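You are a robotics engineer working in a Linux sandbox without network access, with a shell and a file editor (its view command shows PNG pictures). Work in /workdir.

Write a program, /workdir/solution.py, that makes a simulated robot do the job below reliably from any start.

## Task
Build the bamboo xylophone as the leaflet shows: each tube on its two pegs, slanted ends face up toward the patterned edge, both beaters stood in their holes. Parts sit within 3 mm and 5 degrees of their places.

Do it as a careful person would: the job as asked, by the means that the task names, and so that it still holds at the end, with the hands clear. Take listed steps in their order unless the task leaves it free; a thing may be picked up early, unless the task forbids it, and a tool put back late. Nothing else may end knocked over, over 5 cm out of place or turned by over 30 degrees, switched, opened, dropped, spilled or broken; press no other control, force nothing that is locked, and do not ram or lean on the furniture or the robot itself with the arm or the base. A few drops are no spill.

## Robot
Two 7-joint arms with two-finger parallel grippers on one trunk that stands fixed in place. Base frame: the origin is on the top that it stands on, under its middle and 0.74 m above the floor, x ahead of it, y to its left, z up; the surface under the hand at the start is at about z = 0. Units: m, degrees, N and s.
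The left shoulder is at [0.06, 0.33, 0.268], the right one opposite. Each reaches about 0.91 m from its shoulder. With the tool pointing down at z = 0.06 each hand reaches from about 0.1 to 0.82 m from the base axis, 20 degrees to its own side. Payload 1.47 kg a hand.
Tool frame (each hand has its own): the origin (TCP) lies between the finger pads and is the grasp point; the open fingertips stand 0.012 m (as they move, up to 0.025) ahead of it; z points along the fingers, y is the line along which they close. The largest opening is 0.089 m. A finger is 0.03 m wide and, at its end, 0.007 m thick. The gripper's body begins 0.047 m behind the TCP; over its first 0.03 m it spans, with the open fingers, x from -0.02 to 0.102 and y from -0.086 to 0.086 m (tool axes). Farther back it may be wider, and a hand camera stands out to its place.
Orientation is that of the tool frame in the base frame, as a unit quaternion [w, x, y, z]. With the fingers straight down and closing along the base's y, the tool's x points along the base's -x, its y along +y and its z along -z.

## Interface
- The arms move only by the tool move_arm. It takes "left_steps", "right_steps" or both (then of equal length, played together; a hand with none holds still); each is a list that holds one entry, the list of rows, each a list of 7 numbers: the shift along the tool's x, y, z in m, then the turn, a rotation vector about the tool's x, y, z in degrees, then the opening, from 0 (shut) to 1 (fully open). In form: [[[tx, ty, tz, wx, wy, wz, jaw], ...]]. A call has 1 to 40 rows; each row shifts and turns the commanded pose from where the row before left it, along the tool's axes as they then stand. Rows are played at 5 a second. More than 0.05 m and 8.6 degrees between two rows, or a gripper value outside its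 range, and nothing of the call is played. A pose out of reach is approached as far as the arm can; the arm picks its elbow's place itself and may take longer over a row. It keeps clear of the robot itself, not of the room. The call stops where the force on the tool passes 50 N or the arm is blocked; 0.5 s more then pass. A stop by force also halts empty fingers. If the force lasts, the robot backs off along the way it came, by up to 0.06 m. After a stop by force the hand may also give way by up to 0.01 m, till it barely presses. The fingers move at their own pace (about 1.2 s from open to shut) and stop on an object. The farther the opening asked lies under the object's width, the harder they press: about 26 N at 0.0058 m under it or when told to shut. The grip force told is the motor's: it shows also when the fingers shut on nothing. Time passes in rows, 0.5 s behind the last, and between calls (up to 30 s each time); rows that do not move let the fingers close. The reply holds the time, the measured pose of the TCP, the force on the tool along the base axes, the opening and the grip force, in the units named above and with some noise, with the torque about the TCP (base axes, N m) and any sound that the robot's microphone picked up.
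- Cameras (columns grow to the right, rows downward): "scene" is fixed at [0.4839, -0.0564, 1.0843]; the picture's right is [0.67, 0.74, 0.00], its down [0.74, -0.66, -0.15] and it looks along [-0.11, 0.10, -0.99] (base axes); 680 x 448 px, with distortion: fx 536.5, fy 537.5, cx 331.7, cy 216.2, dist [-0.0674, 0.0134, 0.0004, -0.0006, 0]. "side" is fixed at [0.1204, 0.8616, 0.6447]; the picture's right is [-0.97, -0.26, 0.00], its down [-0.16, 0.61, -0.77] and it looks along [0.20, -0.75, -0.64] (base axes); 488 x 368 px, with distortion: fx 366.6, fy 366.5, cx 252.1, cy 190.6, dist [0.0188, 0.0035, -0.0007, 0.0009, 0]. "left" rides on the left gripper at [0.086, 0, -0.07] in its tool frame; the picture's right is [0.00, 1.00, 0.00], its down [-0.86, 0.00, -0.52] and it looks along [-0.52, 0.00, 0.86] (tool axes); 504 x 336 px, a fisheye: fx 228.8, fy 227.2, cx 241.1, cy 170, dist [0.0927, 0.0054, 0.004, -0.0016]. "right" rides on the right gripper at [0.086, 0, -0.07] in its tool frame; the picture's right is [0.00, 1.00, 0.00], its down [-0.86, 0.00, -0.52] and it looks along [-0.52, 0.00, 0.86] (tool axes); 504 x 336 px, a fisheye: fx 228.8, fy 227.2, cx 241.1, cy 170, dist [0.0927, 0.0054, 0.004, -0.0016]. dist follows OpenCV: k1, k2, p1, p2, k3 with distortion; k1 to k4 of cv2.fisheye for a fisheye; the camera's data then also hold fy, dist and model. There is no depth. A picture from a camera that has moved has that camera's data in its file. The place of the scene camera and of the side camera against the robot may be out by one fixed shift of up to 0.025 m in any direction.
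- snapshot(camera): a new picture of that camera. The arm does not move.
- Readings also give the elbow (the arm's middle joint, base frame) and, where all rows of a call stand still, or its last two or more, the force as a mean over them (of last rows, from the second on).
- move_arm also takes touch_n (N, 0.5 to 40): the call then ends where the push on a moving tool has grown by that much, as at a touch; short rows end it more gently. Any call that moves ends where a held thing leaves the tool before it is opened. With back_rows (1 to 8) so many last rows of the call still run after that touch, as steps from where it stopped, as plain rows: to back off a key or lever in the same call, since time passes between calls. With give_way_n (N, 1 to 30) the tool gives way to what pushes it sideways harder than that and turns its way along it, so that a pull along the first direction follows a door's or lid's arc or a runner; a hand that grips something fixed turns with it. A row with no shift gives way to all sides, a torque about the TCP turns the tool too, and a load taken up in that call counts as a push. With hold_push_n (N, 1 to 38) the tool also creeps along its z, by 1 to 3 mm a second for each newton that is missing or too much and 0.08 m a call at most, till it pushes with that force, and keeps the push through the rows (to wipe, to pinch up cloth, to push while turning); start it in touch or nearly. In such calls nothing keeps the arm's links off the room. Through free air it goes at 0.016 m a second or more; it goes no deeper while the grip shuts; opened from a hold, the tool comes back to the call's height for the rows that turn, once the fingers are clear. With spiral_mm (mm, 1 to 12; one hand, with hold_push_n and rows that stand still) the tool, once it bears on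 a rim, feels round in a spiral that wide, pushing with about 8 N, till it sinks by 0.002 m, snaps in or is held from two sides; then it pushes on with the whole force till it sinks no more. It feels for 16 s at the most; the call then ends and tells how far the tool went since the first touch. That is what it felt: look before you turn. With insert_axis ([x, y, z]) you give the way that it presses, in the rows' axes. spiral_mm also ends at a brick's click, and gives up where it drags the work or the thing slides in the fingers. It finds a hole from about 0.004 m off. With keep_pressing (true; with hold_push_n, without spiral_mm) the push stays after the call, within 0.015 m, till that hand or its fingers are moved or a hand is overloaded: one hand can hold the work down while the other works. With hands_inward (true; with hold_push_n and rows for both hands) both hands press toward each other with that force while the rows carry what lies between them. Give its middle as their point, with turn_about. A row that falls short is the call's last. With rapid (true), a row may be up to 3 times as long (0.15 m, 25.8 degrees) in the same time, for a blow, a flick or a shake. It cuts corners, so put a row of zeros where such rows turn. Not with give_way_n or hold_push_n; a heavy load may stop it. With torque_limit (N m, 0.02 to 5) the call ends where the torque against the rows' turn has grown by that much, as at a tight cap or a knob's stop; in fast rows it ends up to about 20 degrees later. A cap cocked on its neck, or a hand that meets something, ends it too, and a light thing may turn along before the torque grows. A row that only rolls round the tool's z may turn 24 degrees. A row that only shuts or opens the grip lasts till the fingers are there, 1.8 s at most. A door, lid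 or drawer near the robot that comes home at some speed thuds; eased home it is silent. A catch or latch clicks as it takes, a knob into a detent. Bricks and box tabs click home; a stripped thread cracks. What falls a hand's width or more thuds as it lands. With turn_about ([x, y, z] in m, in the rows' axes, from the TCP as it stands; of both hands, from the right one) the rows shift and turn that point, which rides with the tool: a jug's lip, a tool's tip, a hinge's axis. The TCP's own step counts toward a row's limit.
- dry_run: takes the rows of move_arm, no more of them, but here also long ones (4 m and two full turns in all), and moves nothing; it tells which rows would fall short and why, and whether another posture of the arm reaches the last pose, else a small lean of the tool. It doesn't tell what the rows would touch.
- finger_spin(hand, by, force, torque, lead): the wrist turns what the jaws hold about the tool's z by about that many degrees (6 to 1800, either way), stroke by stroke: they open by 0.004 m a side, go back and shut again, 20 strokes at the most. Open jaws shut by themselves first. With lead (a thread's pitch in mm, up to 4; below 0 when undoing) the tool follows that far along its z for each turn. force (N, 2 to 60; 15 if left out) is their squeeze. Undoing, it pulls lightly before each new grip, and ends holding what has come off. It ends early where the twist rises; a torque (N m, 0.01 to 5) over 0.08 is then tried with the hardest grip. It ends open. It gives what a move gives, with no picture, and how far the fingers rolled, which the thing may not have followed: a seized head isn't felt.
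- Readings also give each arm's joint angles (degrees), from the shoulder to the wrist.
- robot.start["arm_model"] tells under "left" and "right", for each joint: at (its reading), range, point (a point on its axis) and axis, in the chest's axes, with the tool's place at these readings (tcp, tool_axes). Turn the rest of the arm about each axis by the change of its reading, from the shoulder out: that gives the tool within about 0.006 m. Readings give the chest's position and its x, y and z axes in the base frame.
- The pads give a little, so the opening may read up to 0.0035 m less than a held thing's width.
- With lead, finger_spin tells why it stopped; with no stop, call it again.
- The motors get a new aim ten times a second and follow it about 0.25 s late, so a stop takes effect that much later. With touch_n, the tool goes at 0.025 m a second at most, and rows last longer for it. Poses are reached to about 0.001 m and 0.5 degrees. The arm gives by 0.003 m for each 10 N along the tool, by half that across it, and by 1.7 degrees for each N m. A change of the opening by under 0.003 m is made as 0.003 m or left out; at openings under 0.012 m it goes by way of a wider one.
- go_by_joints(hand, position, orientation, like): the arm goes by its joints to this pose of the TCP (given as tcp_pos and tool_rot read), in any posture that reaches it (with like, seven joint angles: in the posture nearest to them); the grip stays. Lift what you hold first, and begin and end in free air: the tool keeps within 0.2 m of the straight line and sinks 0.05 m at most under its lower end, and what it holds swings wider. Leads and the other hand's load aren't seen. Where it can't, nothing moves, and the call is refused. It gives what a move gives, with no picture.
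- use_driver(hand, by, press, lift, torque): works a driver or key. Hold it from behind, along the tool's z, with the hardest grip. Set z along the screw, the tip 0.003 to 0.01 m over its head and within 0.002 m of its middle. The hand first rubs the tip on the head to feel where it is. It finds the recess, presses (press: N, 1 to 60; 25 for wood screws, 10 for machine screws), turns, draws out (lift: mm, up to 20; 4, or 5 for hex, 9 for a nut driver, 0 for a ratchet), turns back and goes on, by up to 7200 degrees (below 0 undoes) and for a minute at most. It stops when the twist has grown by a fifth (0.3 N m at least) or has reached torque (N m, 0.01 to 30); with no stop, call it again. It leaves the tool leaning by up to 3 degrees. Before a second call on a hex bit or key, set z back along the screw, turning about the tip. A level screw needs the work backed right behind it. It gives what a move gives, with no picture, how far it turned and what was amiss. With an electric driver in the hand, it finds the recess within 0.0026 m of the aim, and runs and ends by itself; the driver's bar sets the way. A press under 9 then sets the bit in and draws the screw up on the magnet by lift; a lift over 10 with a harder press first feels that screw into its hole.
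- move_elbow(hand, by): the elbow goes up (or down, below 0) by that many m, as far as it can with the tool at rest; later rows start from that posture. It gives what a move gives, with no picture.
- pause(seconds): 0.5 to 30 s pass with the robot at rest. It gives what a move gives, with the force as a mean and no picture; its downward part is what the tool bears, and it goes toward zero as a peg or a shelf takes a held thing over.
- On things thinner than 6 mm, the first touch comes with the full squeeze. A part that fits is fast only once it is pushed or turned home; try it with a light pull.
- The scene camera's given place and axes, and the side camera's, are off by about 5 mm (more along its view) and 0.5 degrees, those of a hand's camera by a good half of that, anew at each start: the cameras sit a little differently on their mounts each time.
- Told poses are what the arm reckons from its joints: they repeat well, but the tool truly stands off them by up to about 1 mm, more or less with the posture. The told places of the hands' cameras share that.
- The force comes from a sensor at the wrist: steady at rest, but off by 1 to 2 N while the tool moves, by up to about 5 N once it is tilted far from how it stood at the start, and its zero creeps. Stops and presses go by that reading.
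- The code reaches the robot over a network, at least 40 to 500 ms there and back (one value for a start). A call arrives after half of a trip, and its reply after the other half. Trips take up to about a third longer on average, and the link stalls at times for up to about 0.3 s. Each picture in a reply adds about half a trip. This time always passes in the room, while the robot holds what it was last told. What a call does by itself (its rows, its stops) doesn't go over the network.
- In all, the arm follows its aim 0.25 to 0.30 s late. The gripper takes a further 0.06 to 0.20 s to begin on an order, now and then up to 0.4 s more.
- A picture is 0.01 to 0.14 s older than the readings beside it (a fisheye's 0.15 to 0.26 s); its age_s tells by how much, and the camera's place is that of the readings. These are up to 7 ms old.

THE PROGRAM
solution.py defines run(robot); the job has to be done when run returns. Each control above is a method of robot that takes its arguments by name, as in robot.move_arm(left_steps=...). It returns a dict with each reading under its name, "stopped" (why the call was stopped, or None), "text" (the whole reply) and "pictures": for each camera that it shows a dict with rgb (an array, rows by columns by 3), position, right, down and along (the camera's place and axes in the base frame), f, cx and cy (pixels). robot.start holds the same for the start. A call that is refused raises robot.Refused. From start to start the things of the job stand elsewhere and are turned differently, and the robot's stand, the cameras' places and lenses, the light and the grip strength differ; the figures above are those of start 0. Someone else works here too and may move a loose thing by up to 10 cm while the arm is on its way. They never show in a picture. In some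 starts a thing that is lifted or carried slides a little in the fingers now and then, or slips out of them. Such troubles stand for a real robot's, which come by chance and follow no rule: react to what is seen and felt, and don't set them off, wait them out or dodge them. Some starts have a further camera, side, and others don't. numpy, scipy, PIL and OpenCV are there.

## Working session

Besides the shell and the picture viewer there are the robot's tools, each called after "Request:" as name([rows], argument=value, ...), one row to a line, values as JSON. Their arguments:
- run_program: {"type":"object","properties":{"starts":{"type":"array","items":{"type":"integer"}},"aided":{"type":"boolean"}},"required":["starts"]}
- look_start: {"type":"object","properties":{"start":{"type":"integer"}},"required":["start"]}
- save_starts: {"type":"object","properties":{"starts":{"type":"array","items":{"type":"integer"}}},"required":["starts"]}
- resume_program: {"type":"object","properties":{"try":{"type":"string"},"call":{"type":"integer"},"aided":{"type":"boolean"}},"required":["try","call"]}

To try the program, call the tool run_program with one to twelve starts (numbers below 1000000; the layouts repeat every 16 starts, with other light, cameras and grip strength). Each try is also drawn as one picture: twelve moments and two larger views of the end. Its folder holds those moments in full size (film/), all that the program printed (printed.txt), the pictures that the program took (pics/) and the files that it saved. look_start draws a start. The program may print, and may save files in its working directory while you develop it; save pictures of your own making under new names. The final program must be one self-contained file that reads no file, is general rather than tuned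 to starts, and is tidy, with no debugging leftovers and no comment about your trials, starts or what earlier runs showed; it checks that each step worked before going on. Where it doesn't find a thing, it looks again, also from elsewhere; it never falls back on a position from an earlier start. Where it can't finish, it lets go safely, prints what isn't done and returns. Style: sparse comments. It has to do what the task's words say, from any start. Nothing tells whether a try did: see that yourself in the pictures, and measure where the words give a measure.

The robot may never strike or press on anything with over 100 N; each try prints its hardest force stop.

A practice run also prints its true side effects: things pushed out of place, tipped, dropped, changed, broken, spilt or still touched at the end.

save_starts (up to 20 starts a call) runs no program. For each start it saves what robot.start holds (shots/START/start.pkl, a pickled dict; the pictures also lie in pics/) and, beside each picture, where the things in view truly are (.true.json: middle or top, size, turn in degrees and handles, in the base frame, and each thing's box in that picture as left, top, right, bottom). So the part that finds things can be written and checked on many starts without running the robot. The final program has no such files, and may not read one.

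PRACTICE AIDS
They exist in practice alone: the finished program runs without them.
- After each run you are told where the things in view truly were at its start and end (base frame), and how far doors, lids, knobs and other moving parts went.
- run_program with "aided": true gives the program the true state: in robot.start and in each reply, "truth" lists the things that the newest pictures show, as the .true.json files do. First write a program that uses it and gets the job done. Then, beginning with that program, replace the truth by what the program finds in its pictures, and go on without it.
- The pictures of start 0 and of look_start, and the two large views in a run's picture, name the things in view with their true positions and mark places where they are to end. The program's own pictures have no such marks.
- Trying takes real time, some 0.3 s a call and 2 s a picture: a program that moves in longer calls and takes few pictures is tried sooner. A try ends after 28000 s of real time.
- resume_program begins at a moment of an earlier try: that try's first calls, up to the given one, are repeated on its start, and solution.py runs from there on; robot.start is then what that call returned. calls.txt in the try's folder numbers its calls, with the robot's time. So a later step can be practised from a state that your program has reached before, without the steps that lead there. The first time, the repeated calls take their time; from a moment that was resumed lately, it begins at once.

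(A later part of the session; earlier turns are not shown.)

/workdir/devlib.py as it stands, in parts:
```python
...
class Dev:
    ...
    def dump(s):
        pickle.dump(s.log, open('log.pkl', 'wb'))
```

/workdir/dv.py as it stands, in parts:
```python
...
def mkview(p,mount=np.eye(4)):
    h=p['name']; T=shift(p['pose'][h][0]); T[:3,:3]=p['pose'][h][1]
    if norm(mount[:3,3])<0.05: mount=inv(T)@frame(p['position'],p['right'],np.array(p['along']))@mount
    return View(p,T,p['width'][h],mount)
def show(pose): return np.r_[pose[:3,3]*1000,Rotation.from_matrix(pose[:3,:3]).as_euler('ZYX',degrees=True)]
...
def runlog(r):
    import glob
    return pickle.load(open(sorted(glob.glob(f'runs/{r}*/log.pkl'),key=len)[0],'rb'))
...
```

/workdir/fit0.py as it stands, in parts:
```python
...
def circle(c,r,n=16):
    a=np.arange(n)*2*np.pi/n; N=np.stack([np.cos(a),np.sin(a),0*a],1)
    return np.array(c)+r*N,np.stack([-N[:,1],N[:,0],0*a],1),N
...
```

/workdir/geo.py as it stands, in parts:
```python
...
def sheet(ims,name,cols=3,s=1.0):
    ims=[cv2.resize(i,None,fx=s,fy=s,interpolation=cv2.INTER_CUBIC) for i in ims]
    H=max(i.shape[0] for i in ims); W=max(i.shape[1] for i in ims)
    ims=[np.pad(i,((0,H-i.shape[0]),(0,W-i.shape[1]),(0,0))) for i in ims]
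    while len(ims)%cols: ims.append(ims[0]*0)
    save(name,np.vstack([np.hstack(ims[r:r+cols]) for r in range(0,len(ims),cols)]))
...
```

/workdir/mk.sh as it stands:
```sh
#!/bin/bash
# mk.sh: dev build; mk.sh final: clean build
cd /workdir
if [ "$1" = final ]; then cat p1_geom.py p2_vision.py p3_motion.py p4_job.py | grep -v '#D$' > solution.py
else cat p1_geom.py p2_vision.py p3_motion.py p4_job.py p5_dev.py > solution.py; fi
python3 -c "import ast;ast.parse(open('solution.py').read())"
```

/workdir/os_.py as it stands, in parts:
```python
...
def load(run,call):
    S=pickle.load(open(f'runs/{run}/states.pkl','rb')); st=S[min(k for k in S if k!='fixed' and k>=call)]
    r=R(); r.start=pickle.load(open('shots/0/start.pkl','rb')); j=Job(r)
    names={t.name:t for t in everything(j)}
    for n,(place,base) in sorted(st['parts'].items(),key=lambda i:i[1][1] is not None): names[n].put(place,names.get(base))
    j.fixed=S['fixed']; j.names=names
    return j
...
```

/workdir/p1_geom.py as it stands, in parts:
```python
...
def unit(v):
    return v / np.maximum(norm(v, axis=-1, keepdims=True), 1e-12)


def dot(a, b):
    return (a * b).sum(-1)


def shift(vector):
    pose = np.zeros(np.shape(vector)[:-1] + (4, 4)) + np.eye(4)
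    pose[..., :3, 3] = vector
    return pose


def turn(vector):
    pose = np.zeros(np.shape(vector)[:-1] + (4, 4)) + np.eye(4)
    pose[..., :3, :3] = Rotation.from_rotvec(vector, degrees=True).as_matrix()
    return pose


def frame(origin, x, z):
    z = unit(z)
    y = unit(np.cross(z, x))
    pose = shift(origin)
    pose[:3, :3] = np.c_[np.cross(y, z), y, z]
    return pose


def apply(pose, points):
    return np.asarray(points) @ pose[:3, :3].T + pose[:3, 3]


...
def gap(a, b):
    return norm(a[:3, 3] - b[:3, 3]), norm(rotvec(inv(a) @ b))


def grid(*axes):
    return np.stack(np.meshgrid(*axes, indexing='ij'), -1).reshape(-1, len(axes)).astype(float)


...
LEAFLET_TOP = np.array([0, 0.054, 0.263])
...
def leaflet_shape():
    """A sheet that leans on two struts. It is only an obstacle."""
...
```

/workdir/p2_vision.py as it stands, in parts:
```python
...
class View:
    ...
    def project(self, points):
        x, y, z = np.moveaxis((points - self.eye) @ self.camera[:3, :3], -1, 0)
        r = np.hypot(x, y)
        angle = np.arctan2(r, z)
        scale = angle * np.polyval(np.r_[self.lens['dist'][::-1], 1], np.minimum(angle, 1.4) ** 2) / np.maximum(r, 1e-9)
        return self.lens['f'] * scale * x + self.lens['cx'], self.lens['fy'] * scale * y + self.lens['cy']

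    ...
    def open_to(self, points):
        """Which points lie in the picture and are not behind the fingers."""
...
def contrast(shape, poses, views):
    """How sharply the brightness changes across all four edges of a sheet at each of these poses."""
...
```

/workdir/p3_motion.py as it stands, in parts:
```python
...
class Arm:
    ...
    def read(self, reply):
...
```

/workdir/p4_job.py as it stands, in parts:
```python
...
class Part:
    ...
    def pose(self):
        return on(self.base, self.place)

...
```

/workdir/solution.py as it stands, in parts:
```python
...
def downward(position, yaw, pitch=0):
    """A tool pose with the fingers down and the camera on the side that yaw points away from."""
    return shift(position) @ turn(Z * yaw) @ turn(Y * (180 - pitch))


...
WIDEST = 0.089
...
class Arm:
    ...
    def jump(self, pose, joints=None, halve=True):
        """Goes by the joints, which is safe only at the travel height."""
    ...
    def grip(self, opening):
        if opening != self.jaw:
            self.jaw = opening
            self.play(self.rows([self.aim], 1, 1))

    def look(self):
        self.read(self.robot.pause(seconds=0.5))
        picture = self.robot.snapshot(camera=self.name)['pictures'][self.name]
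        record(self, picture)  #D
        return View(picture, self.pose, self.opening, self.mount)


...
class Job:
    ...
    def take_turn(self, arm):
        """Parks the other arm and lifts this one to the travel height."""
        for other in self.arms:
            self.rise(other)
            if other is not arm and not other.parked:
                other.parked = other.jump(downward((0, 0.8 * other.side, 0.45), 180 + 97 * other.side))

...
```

View /workdir/v/o.png

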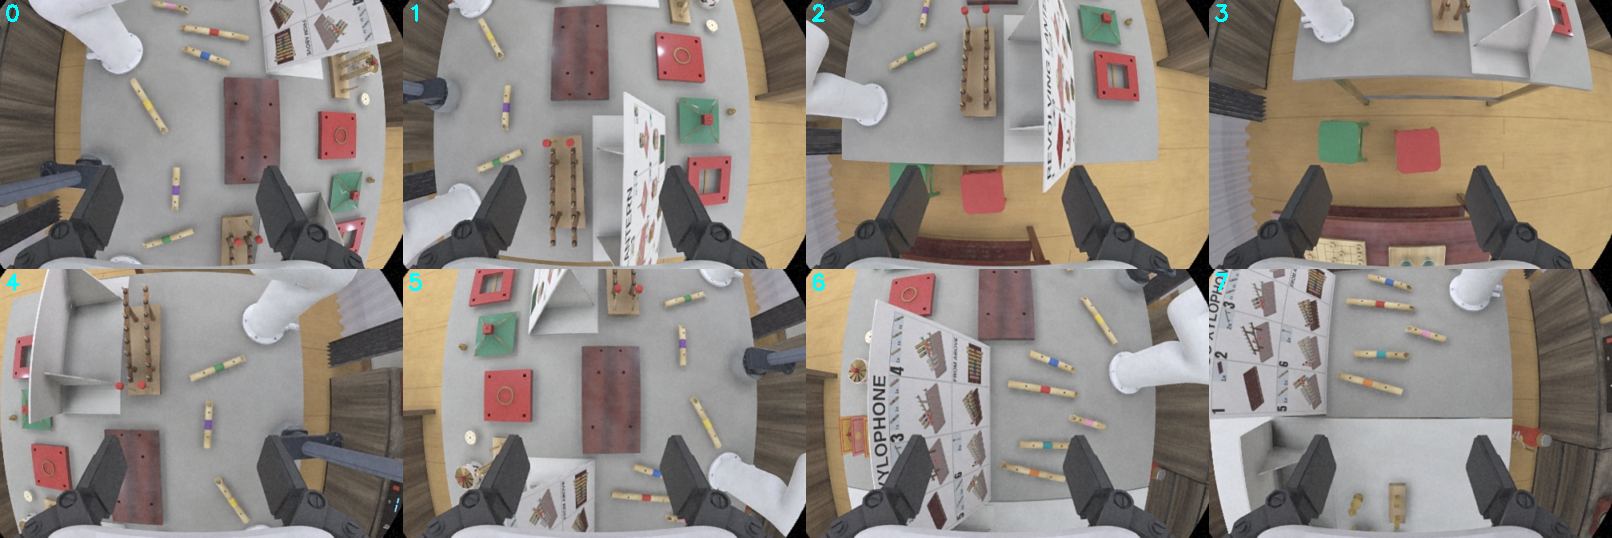

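```bash
cd /workdir && cat > lf1.py <<'EOF'
from dv import *
import time,sys
TR,D=pickle.load(open('/tmp/lf.pkl','rb'))
TR[14]['xylo']=(0.559,0.58,-90)
for s in TR: TR[s]={k[:4]:v for k,v in TR[s].items()}
def views(name,n=8): return [mkview(p,p['mount']) for p in D[name][1][:n]]
def tp(t): return shift([t[0],t[1],0])@turn(Z*t[2])
def polish(shape,pose,V,sizes=(2,1,1,0.5)):
    for size in sizes:
        trials=np.array([pose@shift(size*np.array([0.003*x,0.002*y,0]))@turn(Z*size*0.6*yaw) for x,y,yaw in product((0,1,-1),repeat=3)])
        sc=contrast(shape,trials,V); pose=trials[np.argmax(sc)]
    return sc.max(),pose
def parts(shape,poses,views):
    rotations = poses[:, :3, :3].transpose(0, 2, 1)
    points, along = shape.marks[:, :3] @ rotations + poses[:, None, :3, 3], shape.marks[:, 3:6] @ rotations
    out=[]
    for view in views:
        level = np.log(view.rgb.mean(-1, keepdims=True) + 0.1); seen=view.open_to(points)
        sight=points-view.eye; step = 2 * norm(sight, axis=-1, keepdims=True) / view.lens['f']
        across = step * unit(np.cross(along, sight)); ahead = np.cross(across, unit(sight))
        ch=[abs(view.read(level, points + d) - view.read(level, points - d))[..., 0] for d in (across, ahead)]
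        v=np.clip((ch[0]-2*ch[1])/0.1,0,1)
        out.append(' '.join('%2d:%.1f'%(s.sum(),x[s].mean()) if s.any() else '      ' for s,x in zip(seen.reshape(-1,14),v.reshape(-1,14))))
    return out
if __name__=='__main__':
  sh=leaflet_shape()
  for name in D:
    V=views(name); s=D[name][0]%16; o=name
    for k,t in TR[s].items():
        sc,p=polish(sh,tp(t),V); o+=' %s %.2f %s'%(k,sc,np.round(show(inv(tp(t))@p)[[0,1,3]]))
    print(o,flush=True)
  for name,k in (('032_start8','xylo'),('032_start10','lant')):
    V=views(name); sc,p=polish(sh,tp(TR[D[name][0]%16][k]),V); print('\n'.join(parts(sh,p[None],V))); print()
EOF
python3 lf1.py
```

```text
012_start10 xylo 0.70 [-3. -2.  0.] lant 0.49 [1. 3. 0.] gift 0.62 [ 0. -2.  0.]
012_start11 lant 0.83 [0. 0. 0.] xylo 0.66 [-1.  1. -0.]
024_start12 lant 0.81 [-2. -3. -0.] xylo 0.60 [-1. -0.  1.]
024_start13 xylo 0.64 [0. 0. 1.] lant 0.76 [ 6. -4. -0.]
024_start15 lant 0.73 [3. 0. 0.] xylo 0.71 [-0. -1. -1.]
024_start16 lant 0.83 [ 0. -2.  1.] xylo 0.66 [-3.  1.  0.]
025_start13 xylo 0.64 [0. 1. 0.] lant 0.77 [ 5. -4.  0.]
025_start15 lant 0.74 [5. 0. 0.] xylo 0.74 [-2. -1. -1.]
025_start17 lant 0.70 [0. 4. 1.] xylo 0.77 [ 3.  3. -1.]
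025_start19 lant 0.76 [-3.  0. -1.] xylo 0.64 [ 3.  2. -1.]
025_start20 xylo 0.83 [ 0.  0. -0.] lant 0.77 [6. 3. 0.] gift 0.64 [-3.  0. -1.]
026_start21 lant 0.69 [-3. -7.  1.] xylo 0.71 [ 0. -1.  0.]
026_start22 lant 0.74 [-3.  2. -1.] xylo 0.63 [ 3.  6. -1.]
026_start23 lant 0.82 [ 3. -3.  1.] xylo 0.80 [-3.  1.  0.]
026_start24 lant 0.76 [2. 0. 0.] xylo 0.64 [-0.  3. -1.]
026_start25 lant 0.77 [-1. -1.  1.] xylo 0.72 [-6.  1. -2.]
026_start26 xylo 0.68 [ 0.  4. -1.] lant 0.43 [-5. -3.  1.] gift 0.62 [-6. -4. -1.]
028_start0 lant 0.78 [ 2. -1.  1.] xylo 0.74 [ 3.  4. -1.]
028_start1 lant 0.82 [2. 0. 0.] xylo 0.75 [ 1. -1. -0.]
028_start2 lant 0.84 [ 2. -1.  0.] xylo 0.75 [ 3.  1. -0.]
028_start3 lant 0.76 [0. 1. 0.] xylo 0.71 [ 0.  0. -1.]
028_start4 xylo 0.82 [ 2.  2. -0.] lant 0.78 [0. 2. 0.] gift 0.60 [-2. -1.  0.]
028_start6 lant 0.81 [ 1. -2.  0.] xylo 0.71 [ 0.  0. -0.]
031_start10 xylo 0.69 [-3.  0. -0.] lant 0.62 [1. 3. 0.] gift 0.61 [ 3. -1. -0.]
031_start7 lant 0.69 [3. 4. 0.] xylo 0.52 [ 0. -1.  0.]
031_start8 lant 0.65 [-4.  1. -1.] xylo 0.65 [8. 2. 0.]
031_start9 lant 0.70 [0. 2. 0.] xylo 0.74 [ 0. -2.  0.]
032_start10 xylo 0.71 [-3. -2.  0.] lant 0.52 [-7. -0.  1.] gift 0.60 [ 3. -0.  0.]
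032_start11 lant 0.82 [2. 1. 0.] xylo 0.69 [-1. -0.  0.]
032_start12 lant 0.81 [-2. -3.  0.] xylo 0.56 [0. 0. 1.]
032_start7 lant 0.67 [0. 3. 0.] xylo 0.55 [-1. -2. -1.]
032_start8 lant 0.66 [-5. -0. -1.] xylo 0.63 [6. 2. 0.]
032_start9 lant 0.72 [-2.  2.  0.] xylo 0.71 [ 0. -2.  0.]
 9:1.0               14:0.2
                      1:0.0
                           
                           
                           
 7:1.0               10:0.3
14:1.0  9:0.9  7:0.3 14:1.0
14:1.0        13:0.9  1:1.0

                           
 3:0.7                8:1.0
 6:1.0  7:1.0        14:0.2
14:0.8 12:0.8 14:0.3 10:0.3
 6:0.4               11:0.8
                           
                           
                           
```

```bash
cd /workdir && cat > lf2.py <<'EOF'
from lf1 import *
def cal(name):
    P=D[name][1]; L=runlog(name); m={p['name']:p['mount'] for p in L[16:]}
    return [mkview(p,m.get(p['name'],p['mount'])) for p in P]
def ov(v,pose,segs,s=2.2):
    im=cv2.resize(gam(np.clip(v.rgb*130,0,255).astype(np.uint8)),None,fx=s,fy=s,interpolation=cv2.INTER_CUBIC)
    for a,b in segs:
        u,w=v.project(apply(pose,np.linspace(a,b,25)))
        for x,y in zip((u+.5)*s-.5,(w+.5)*s-.5):
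            if abs(x)<5000 and abs(y)<5000: cv2.circle(im,(int(round(x)),int(round(y))),1,(255,0,0),-1)
    return im
if __name__=='__main__':
  foot,top,half,back=-0.0965*Y,LEAFLET_TOP,0.21*X,0.0965*Y
  segs=[(foot-half,foot+half),(top-half,top+half),(back-half,back+half)]+[(foot+s*half,e+s*half) for s in(1,-1) for e in (top,back)]+[((s*0.125,0.07,0),(s*0.125,0,0.175)) for s in (1,-1)]
  V=cal('032_start10'); T=TR[10]
  sheet([ov(V[3],tp(T['lant']),segs,1.6),ov(V[2],tp(T['lant']),segs,1.6),ov(V[5],tp(T['xylo']),segs,1.6),ov(V[6],tp(T['xylo']),segs,1.6)],'o',cols=2)
EOF
python3 lf2.py
```

```text
(no output)
```

View /workdir/v/o.png

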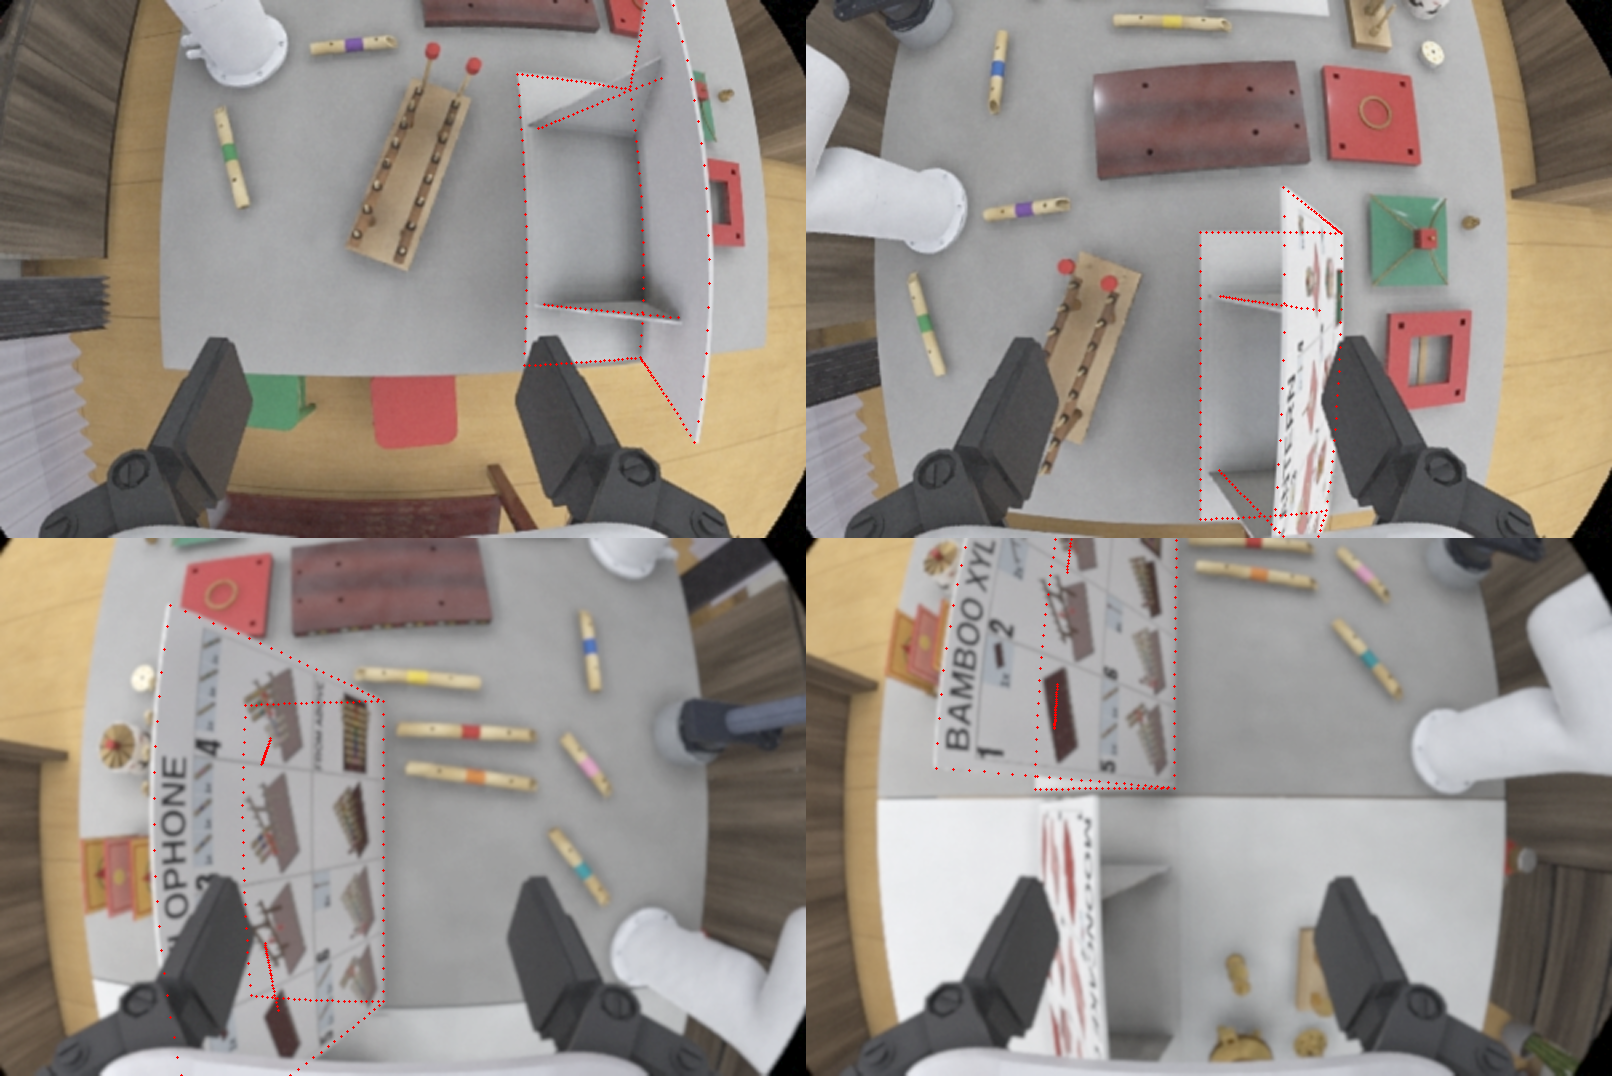

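```bash
cd /workdir && cat > lf3.py <<'EOF'
from lf1 import *
FOOT,TOP,BACK,HALF=np.array([0,-0.0965,0.001]),LEAFLET_TOP,np.array([0,0.0965,0.001]),0.21*X
EDGES=np.array([(e-HALF,e+HALF) for e in (FOOT,TOP,BACK)]+[(FOOT+s*HALF,e+s*HALF) for e in (TOP,BACK) for s in (1,-1)])
PLATE=np.array([0,0,1,0,0,1,1],bool)
N=10
PTS=np.linspace(EDGES[:,0],EDGES[:,1],N+2,axis=1)[:,1:-1].reshape(-1,3); ALONG=np.repeat(unit(EDGES[:,1]-EDGES[:,0]),N,0); PL=np.repeat(PLATE,N)
NORMAL=unit(np.cross(X,TOP-FOOT))
STEP,GAIN=0.0045,0.1
def edges(poses,views):
    R=poses[:,:3,:3].transpose(0,2,1); points,along,normal=PTS@R+poses[:,None,:3,3],ALONG@R,(NORMAL@R)[:,None]
    total,count=np.zeros(points.shape[:2]),np.zeros(points.shape[:2])
    for view in views:
        if not hasattr(view,'level'): view.level=np.log(view.rgb.mean(-1,keepdims=True)+0.1)
        facing=dot(normal,unit(view.eye-points[:,:1]))
        seen=view.open_to(points)&np.where(PL,facing<0.05,abs(facing)>0.08)
        point,sight=points[seen],points[seen]-view.eye
        step=np.maximum(2*norm(sight,axis=1,keepdims=True)/view.lens['f'],STEP)
        across=step*unit(np.cross(along[seen],sight)); ahead=np.cross(across,unit(sight))
        ch=[abs(view.read(view.level,point+d)-view.read(view.level,point-d))[:,0] for d in (across,ahead)]
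        total[seen]+=np.clip((ch[0]-2*ch[1])/GAIN,0,1); count[seen]+=1
    return total.reshape(len(poses),7,N),count.reshape(len(poses),7,N)
def score(poses,views):
    t,c=edges(poses,views)
    e=(t.sum(2)+0.3*3)/(c.sum(2)+3)
    return np.exp(np.log(e+0.05).mean(1))-0.05
def cands(views):
    poses,cell=[],0.002
    for view in views:
        span=np.arange(-0.4,0.4,cell)
        for z,es in ((TOP[2],[TOP]),(0,[FOOT,BACK])):
            points=grid(span+view.eye[0],span+view.eye[1],[z])
            flat=np.clip(150*view.read(view.rgb,points).mean(-1),0,255).reshape(len(span),-1)
            lines=cv2.createLineSegmentDetector().detect(np.uint8(flat.T))[0]
            for ends in [] if lines is None else lines.reshape(-1,2,2)*cell+span[0]+view.eye[:2]:
                ends=np.c_[ends,[z]*2]; length=norm(ends[1]-ends[0])
                if 0.07<length<0.44 and view.open_to(ends.mean(0)):
                    slides=np.arange(length/2-0.22,0.22-length/2,0.008)
                    for side,e in product((1,-1),es):
                        poses+=list(frame(ends.mean(0),side*(ends[1]-ends[0]),Z)@shift(slides[:,None]*X-e*(1,1,z>0)))
    return np.reshape(poses,(-1,4,4))
def pol(pose,V,f):
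    for size in (2,1,1,0.5):
        g=grid(*[(0,1,-1)]*3)*size
        trials=pose@shift(g*(0.003,0.002,0))@turn(g*(0,0,0.6)); sc=f(trials,V); pose=trials[np.argmax(sc)]
    return sc.max(),pose
if __name__=='__main__':
  OUT={}
  for name in D:
    t0=time.time(); V=views(name); s=D[name][0]%16; P=cands(V); n0=len(P)
    P=P[(P[:,0,3]>0.1)&(P[:,0,3]<0.75)&(abs(P[:,1,3])<0.9)]
    sc=np.concatenate([score(b,V) for b in np.array_split(P,len(P)//3000+1)]); found=[]
    for _ in range(30):
        p=P[np.argmax(sc)]; sc[norm((P-p)[:,:2].reshape(-1,8),axis=1)<0.06]=0; found.append(pol(p,V,score))
    found.sort(key=lambda i:-i[0]); kept=[]; o=f'{name} {n0} {len(P)} {time.time()-t0:.0f}s'
    for a,p in found:
        if all(norm(p[:3,3]-q[:3,3])>0.4 for q in kept):
            kept.append(p); m=[k for k,t in TR[s].items() if gap(tp(t),p)[0]<0.015 and gap(tp(t),p)[1]<3]
            o+=' %s:%.2f'%(m[0] if m else 'FALSE'+str(np.round(show(p)[[0,1,3]])),a)
    o+=' | slid '+' '.join('%.2f'%max([a for a,p in found if 0.02<gap(tp(t),p)[0]<0.35],default=0) for t in TR[s].values())
    print(o,flush=True); OUT[name]=found
  pickle.dump(OUT,open('/tmp/lfo.pkl','wb'))
EOF
timeout 570 python3 lf3.py
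```

```text
012_start10 52146 43589 6s lant:0.59 gift:0.56 xylo:0.49 FALSE[ 272. -894.   -2.]:0.42 | slid 0.43 0.55 0.49
012_start11 54370 45673 6s lant:0.79 xylo:0.53 FALSE[ 317. -801.    1.]:0.38 FALSE[131. 903.  90.]:0.38 FALSE[751. 898. -91.]:0.36 | slid 0.44 0.43
024_start12 53238 44321 6s lant:0.74 xylo:0.51 FALSE[556. 900.  90.]:0.43 FALSE[ 319. -797.    1.]:0.38 FALSE[ 134.  800. -179.]:0.35 | slid 0.46 0.41
024_start13 52830 42918 6s lant:0.74 xylo:0.51 FALSE[657. 891. 104.]:0.38 FALSE[ 325. -801.    0.]:0.36 | slid 0.43 0.44
024_start15 57680 46145 7s lant:0.76 FALSE[550. 817.  89.]:0.52 xylo:0.51 FALSE[ 241. -900.    2.]:0.41 | slid 0.46 0.48
024_start16 57200 47428 7s lant:0.81 FALSE[547. 821.  90.]:0.54 FALSE[564. 396.  87.]:0.49 | slid 0.61 0.49
025_start13 53238 43855 6s lant:0.74 xylo:0.51 FALSE[ 324. -800.    1.]:0.37 FALSE[257. 798.  -1.]:0.37 FALSE[663. 894. 104.]:0.36 | slid 0.43 0.43
025_start15 58384 47204 6s lant:0.76 xylo:0.52 FALSE[547. 816.  90.]:0.52 FALSE[ 241. -900.    2.]:0.41 FALSE[ 670. -816. -110.]:0.34 | slid 0.46 0.44
025_start17 52746 43260 6s lant:0.73 xylo:0.53 FALSE[560. 860.  89.]:0.52 FALSE[133. 865.  90.]:0.39 FALSE[233.  60.  11.]:0.37 | slid 0.50 0.47
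025_start19 54114 43435 6s lant:0.78 xylo:0.50 FALSE[563. 888.  90.]:0.49 FALSE[ 149.  798. -180.]:0.36 | slid 0.43 0.42
025_start20 51854 43143 7s lant:0.75 gift:0.56 xylo:0.55 FALSE[ 250. -891. -180.]:0.35 | slid 0.43 0.53 0.44
026_start21 59080 48533 7s lant:0.75 xylo:0.50 FALSE[552. 816.  89.]:0.48 | slid 0.52 0.44
026_start22 58086 46190 6s lant:0.73 xylo:0.51 FALSE[552. 901.  92.]:0.48 FALSE[ 142.  797. -177.]:0.37 | slid 0.45 0.42
026_start23 57174 46737 6s lant:0.76 FALSE[546. 867.  91.]:0.56 xylo:0.54 FALSE[130. 867.  90.]:0.39 | slid 0.48 0.48
026_start24 55150 44727 6s lant:0.73 xylo:0.48 FALSE[557. 901.  90.]:0.43 FALSE[ 315. -787.   -1.]:0.42 | slid 0.40 0.42
026_start25 52224 43689 5s lant:0.77 xylo:0.52 FALSE[551. 819.  88.]:0.49 FALSE[131. 832.  88.]:0.38 | slid 0.57 0.46
026_start26 56234 45447 7s lant:0.56 xylo:0.52 gift:0.49 FALSE[ 260. -893.    1.]:0.40 | slid 0.41 0.54 0.43
028_start0 59580 49123 6s lant:0.81 FALSE[556. 813.  92.]:0.53 xylo:0.52 | slid 0.59 0.44
028_start1 55200 45062 6s lant:0.80 FALSE[548. 863.  91.]:0.53 xylo:0.53 FALSE[128. 868.  88.]:0.38 | slid 0.47 0.42
028_start2 59426 47239 6s lant:0.80 FALSE[546. 816.  90.]:0.54 xylo:0.51 FALSE[ 222. -902.    0.]:0.38 | slid 0.47 0.46
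028_start3 53920 44371 6s lant:0.72 xylo:0.52 FALSE[560. 890.  89.]:0.43 FALSE[ 345. -801.    1.]:0.37 FALSE[141. 899.  87.]:0.36 | slid 0.44 0.43
028_start4 49630 40737 5s lant:0.76 xylo:0.54 gift:0.51 FALSE[ 272. -893.   -0.]:0.44 | slid 0.43 0.47 0.47
028_start6 60510 47249 6s lant:0.75 xylo:0.52 FALSE[545. 902.  92.]:0.41 FALSE[ 272. -873.    0.]:0.35 | slid 0.47 0.43
031_start10 51328 43212 5s lant:0.65 gift:0.59 xylo:0.49 FALSE[ 258. -897.    0.]:0.40 | slid 0.43 0.55 0.48
031_start7 61838 48949 5s lant:0.68 FALSE[566. 862.  89.]:0.57 xylo:0.49 FALSE[136. 869.  88.]:0.39 | slid 0.44 0.45
031_start8 51672 41083 5s lant:0.62 FALSE[543. 490.  92.]:0.51 FALSE[557. 899.  91.]:0.49 FALSE[ 320. -800.    1.]:0.38 FALSE[135. 895.  88.]:0.36 FALSE[424. 101. -90.]:0.34 | slid 0.41 0.43
031_start9 53832 43925 5s lant:0.75 xylo:0.52 FALSE[550. 820.  87.]:0.47 FALSE[ 345. -786.    5.]:0.36 | slid 0.57 0.48
032_start10 55604 46615 5s lant:0.64 gift:0.59 xylo:0.50 FALSE[ 271. -899.   -0.]:0.41 FALSE[176. 898. -71.]:0.34 | slid 0.43 0.56 0.52
032_start11 53350 44725 6s lant:0.79 xylo:0.53 FALSE[ 347. -802.    0.]:0.36 FALSE[ 136.  801. -178.]:0.36 | slid 0.45 0.41
032_start12 51988 42579 6s lant:0.74 xylo:0.50 FALSE[558. 899.  90.]:0.46 FALSE[ 128.  797. -177.]:0.37 FALSE[ 321. -801.    2.]:0.37 | slid 0.45 0.43
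032_start7 60138 47638 6s lant:0.69 FALSE[571. 862.  88.]:0.56 xylo:0.48 FALSE[122. 868.  90.]:0.36 | slid 0.45 0.44
032_start8 54014 43823 6s lant:0.64 FALSE[542. 489.  91.]:0.52 FALSE[553. 897.  93.]:0.50 FALSE[136. 895.  88.]:0.38 FALSE[ 345. -800.    0.]:0.38 | slid 0.42 0.42
032_start9 55732 45390 5s lant:0.76 xylo:0.52 FALSE[544. 819.  92.]:0.50 FALSE[ 349. -785.    6.]:0.35 | slid 0.55 0.47
```

```bash
cd /workdir && cat > lf4.py <<'EOF'
import lf3
from lf3 import *
OUT=pickle.load(open('/tmp/lfo.pkl','rb'))
g=grid(*[(0,1,-1)]*3); LOC=np.vstack([shift(g*k*(0.003,0.002,0))@turn(g*k*(0,0,0.6)) for k in (1,2)])
def raw(poses,views,step0,px):
    R=poses[:,:3,:3].transpose(0,2,1); points,along,normal=PTS@R+poses[:,None,:3,3],ALONG@R,(NORMAL@R)[:,None]
    out=np.full((3,len(views))+points.shape[:2],np.nan,np.float16)
    for k,view in enumerate(views):
        level=np.log(view.rgb.mean(-1,keepdims=True)+0.1)
        facing=dot(normal,unit(view.eye-points[:,:1]))
        seen=view.open_to(points)&np.where(PL,facing<0.05,abs(facing)>0.08)
        point,sight=points[seen],points[seen]-view.eye
        step=np.maximum(px*norm(sight,axis=1,keepdims=True)/view.lens['f'],step0)
        across=step*unit(np.cross(along[seen],sight)); ahead=np.cross(across,unit(sight))
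        a,b,c,d,m=[view.read(level,point+x)[:,0] for x in (across,-across,ahead,-ahead,0*ahead)]
        out[0,k][seen]=abs(a-b); out[1,k][seen]=abs(c-d); out[2,k][seen]=abs(a+b-2*m)
    return out
if __name__=='__main__':
  for tag,st,px in (('a',0.0045,2),('b',0.003,1.5)):
    R={}
    for name in list(D)[::1]:
        if name in('025_start13','025_start15','028_start6','032_start9','028_start2','026_start24'): continue
        V=views(name); s=D[name][0]%16; T=[tp(t) for t in TR[s].values()]
        C=[(1,k,pol(t,V,score)[1] if gap(pol(t,V,score)[1],t)[0]<0.008 else t) for k,t in enumerate(T)]
        for a,p in OUT[name]:
            d=[gap(t,p) for t in T]; k=int(np.argmin([x[0] for x in d]))
            if d[k][0]<0.03 and d[k][1]<5 or p[1,3]>0.72: continue
            C.append((0 if d[k][0]<0.3 else -1,k,p))
        R[name]=([c[:2] for c in C],raw(np.array([c[2]@LOC[:27] for c in C]).reshape(-1,4,4),V,st,px))
    pickle.dump(R,open(f'/tmp/lfr{tag}.pkl','wb'))
EOF
python3 lf4.py; cat > lf5.py <<'EOF'
import pickle,numpy as np,itertools
def ev(R,f):
    tr,mg,fl=[],[],[]
    for name,(C,r) in R.items():
        s=f(r.astype(np.float32)).reshape(len(C),-1).max(1)
        for (kind,k),x in zip(C,s):
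            if kind==1: tr.append(x); mg.append(x-max([y for (kk,j),y in zip(C,s) if kk==0 and j==k],default=0))
            if kind==-1: fl.append(x)
    return 'true %s margin %s false %s'%(np.sort(tr)[[0,1,2,5]].round(2),np.sort(mg)[[0,1,2,5]].round(2),np.sort(fl)[::-1][[0,1,2,5]].round(2))
for tag in 'ab':
  R=pickle.load(open(f'/tmp/lfr{tag}.pkl','rb'))
  for gain,ridge,k,mode in [(0.1,0,2,'mean'),(0.05,0,2,'mean'),(0.03,0,2,'mean'),(0.05,0.5,2,'mean'),(0.05,0.5,3,'mean'),(0.05,0,3,'mean'),(0.05,0,3,'pt'),(0.1,0,2,'max'),(0.05,0,4,'max')]:
    def f(r):
        v=np.clip((np.maximum(r[0],ridge*r[2])-k*r[1])/gain,0,1); seen=~np.isnan(v); v=np.nan_to_num(v); n=v.shape[1]
        if mode=='mean': t,c=v.sum(0).reshape(n,7,-1).sum(2),seen.sum(0).reshape(n,7,-1).sum(2)
        elif mode=='pt': t,c=(v.sum(0)/np.maximum(seen.sum(0),1)).reshape(n,7,-1).sum(2),seen.any(0).reshape(n,7,-1).sum(2)
        else: t,c=v.max(0).reshape(n,7,-1).sum(2),seen.any(0).reshape(n,7,-1).sum(2)
        w=c/(c+3); e=t/np.maximum(c,1)
        return np.exp(((w*np.log(e+0.05)).sum(1)+np.log(0.2))/(w.sum(1)+1))
    print(tag,gain,ridge,k,mode,ev(R,f),flush=True)
EOF
python3 lf5.py
```

```text
a 0.1 0 2 mean true [0.52 0.52 0.53 0.57] margin [-0.02 -0.01 -0.    0.05] false [0.54 0.52 0.52 0.48]
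a 0.05 0 2 mean true [0.57 0.58 0.58 0.6 ] margin [-0.02 -0.02  0.02  0.03] false [0.56 0.54 0.53 0.51]
a 0.03 0 2 mean true [0.6  0.61 0.61 0.62] margin [-0.02 -0.    0.02  0.03] false [0.56 0.56 0.56 0.52]
a 0.05 0.5 2 mean true [0.58 0.59 0.59 0.62] margin [-0.01 -0.    0.01  0.04] false [0.56 0.54 0.53 0.51]
a 0.05 0.5 3 mean true [0.5  0.52 0.56 0.59] margin [-0.01  0.05  0.05  0.06] false [0.55 0.52 0.51 0.47]
a 0.05 0 3 mean true [0.49 0.51 0.54 0.57] margin [-0.01  0.03  0.04  0.05] false [0.55 0.52 0.51 0.47]
a 0.05 0 3 pt true [0.5  0.53 0.53 0.56] margin [-0.01  0.03  0.04  0.06] false [0.55 0.52 0.51 0.47]
a 0.1 0 2 max true [0.59 0.6  0.62 0.64] margin [-0.07 -0.03 -0.03 -0.02] false [0.66 0.64 0.62 0.59]
a 0.05 0 4 max true [0.58 0.58 0.59 0.63] margin [-0.01  0.    0.01  0.03] false [0.62 0.6  0.59 0.57]
b 0.1 0 2 mean true [0.47 0.48 0.49 0.54] margin [-0.03  0.    0.02  0.04] false [0.49 0.49 0.48 0.47]
b 0.05 0 2 mean true [0.54 0.55 0.55 0.59] margin [-0.04 -0.02  0.01  0.03] false [0.54 0.53 0.53 0.49]
b 0.03 0 2 mean true [0.57 0.57 0.58 0.61] margin [-0.02 -0.02  0.01  0.03] false [0.56 0.55 0.55 0.51]
b 0.05 0.5 2 mean true [0.55 0.55 0.56 0.6 ] margin [-0.03 -0.    0.02  0.03] false [0.54 0.53 0.53 0.5 ]
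b 0.05 0.5 3 mean true [0.5  0.51 0.51 0.58] margin [-0.02  0.02  0.04  0.05] false [0.53 0.5  0.49 0.47]
b 0.05 0 3 mean true [0.48 0.49 0.5  0.56] margin [-0.02  0.02  0.02  0.05] false [0.52 0.5  0.49 0.47]
b 0.05 0 3 pt true [0.48 0.49 0.52 0.54] margin [-0.02  0.01  0.03  0.05] false [0.52 0.5  0.49 0.47]
b 0.1 0 2 max true [0.56 0.58 0.58 0.61] margin [-0.05 -0.05 -0.02  0.01] false [0.6  0.58 0.58 0.57]
b 0.05 0 4 max true [0.57 0.57 0.58 0.59] margin [-0.01  0.02  0.03  0.04] false [0.57 0.56 0.56 0.53]
```

```bash
cd /workdir && ./mk.sh && cat >> solution.py <<'EOF'

def _build(self):
    for arm in self.arms:
        self.take_turn(arm); arm.grip(WIDEST)
        spots = [((0.17, 0.52, 0.5), 0, 18), ((0.17, 0.12, 0.5), 0, 18)] + [(e, 90, -31) for e in [(0.26, -0.1, 0.48), (0.46, 0.12, 0.48), (0.44, 0.42, 0.48), (0.26, 0.66, 0.48)]]
        for eye, yaw, pitch in spots:
            tool = downward(0 * Z, yaw * arm.side, pitch)
            ok = arm.jump(shift(np.array(eye) * (1, arm.side, 1) - apply(tool, [0.086, 0, -0.07])) @ tool)
            print('  ', ok, arm.joints); arm.look()
    raise SystemExit
Job.build = _build
EOF
```

```text
(no output)
```

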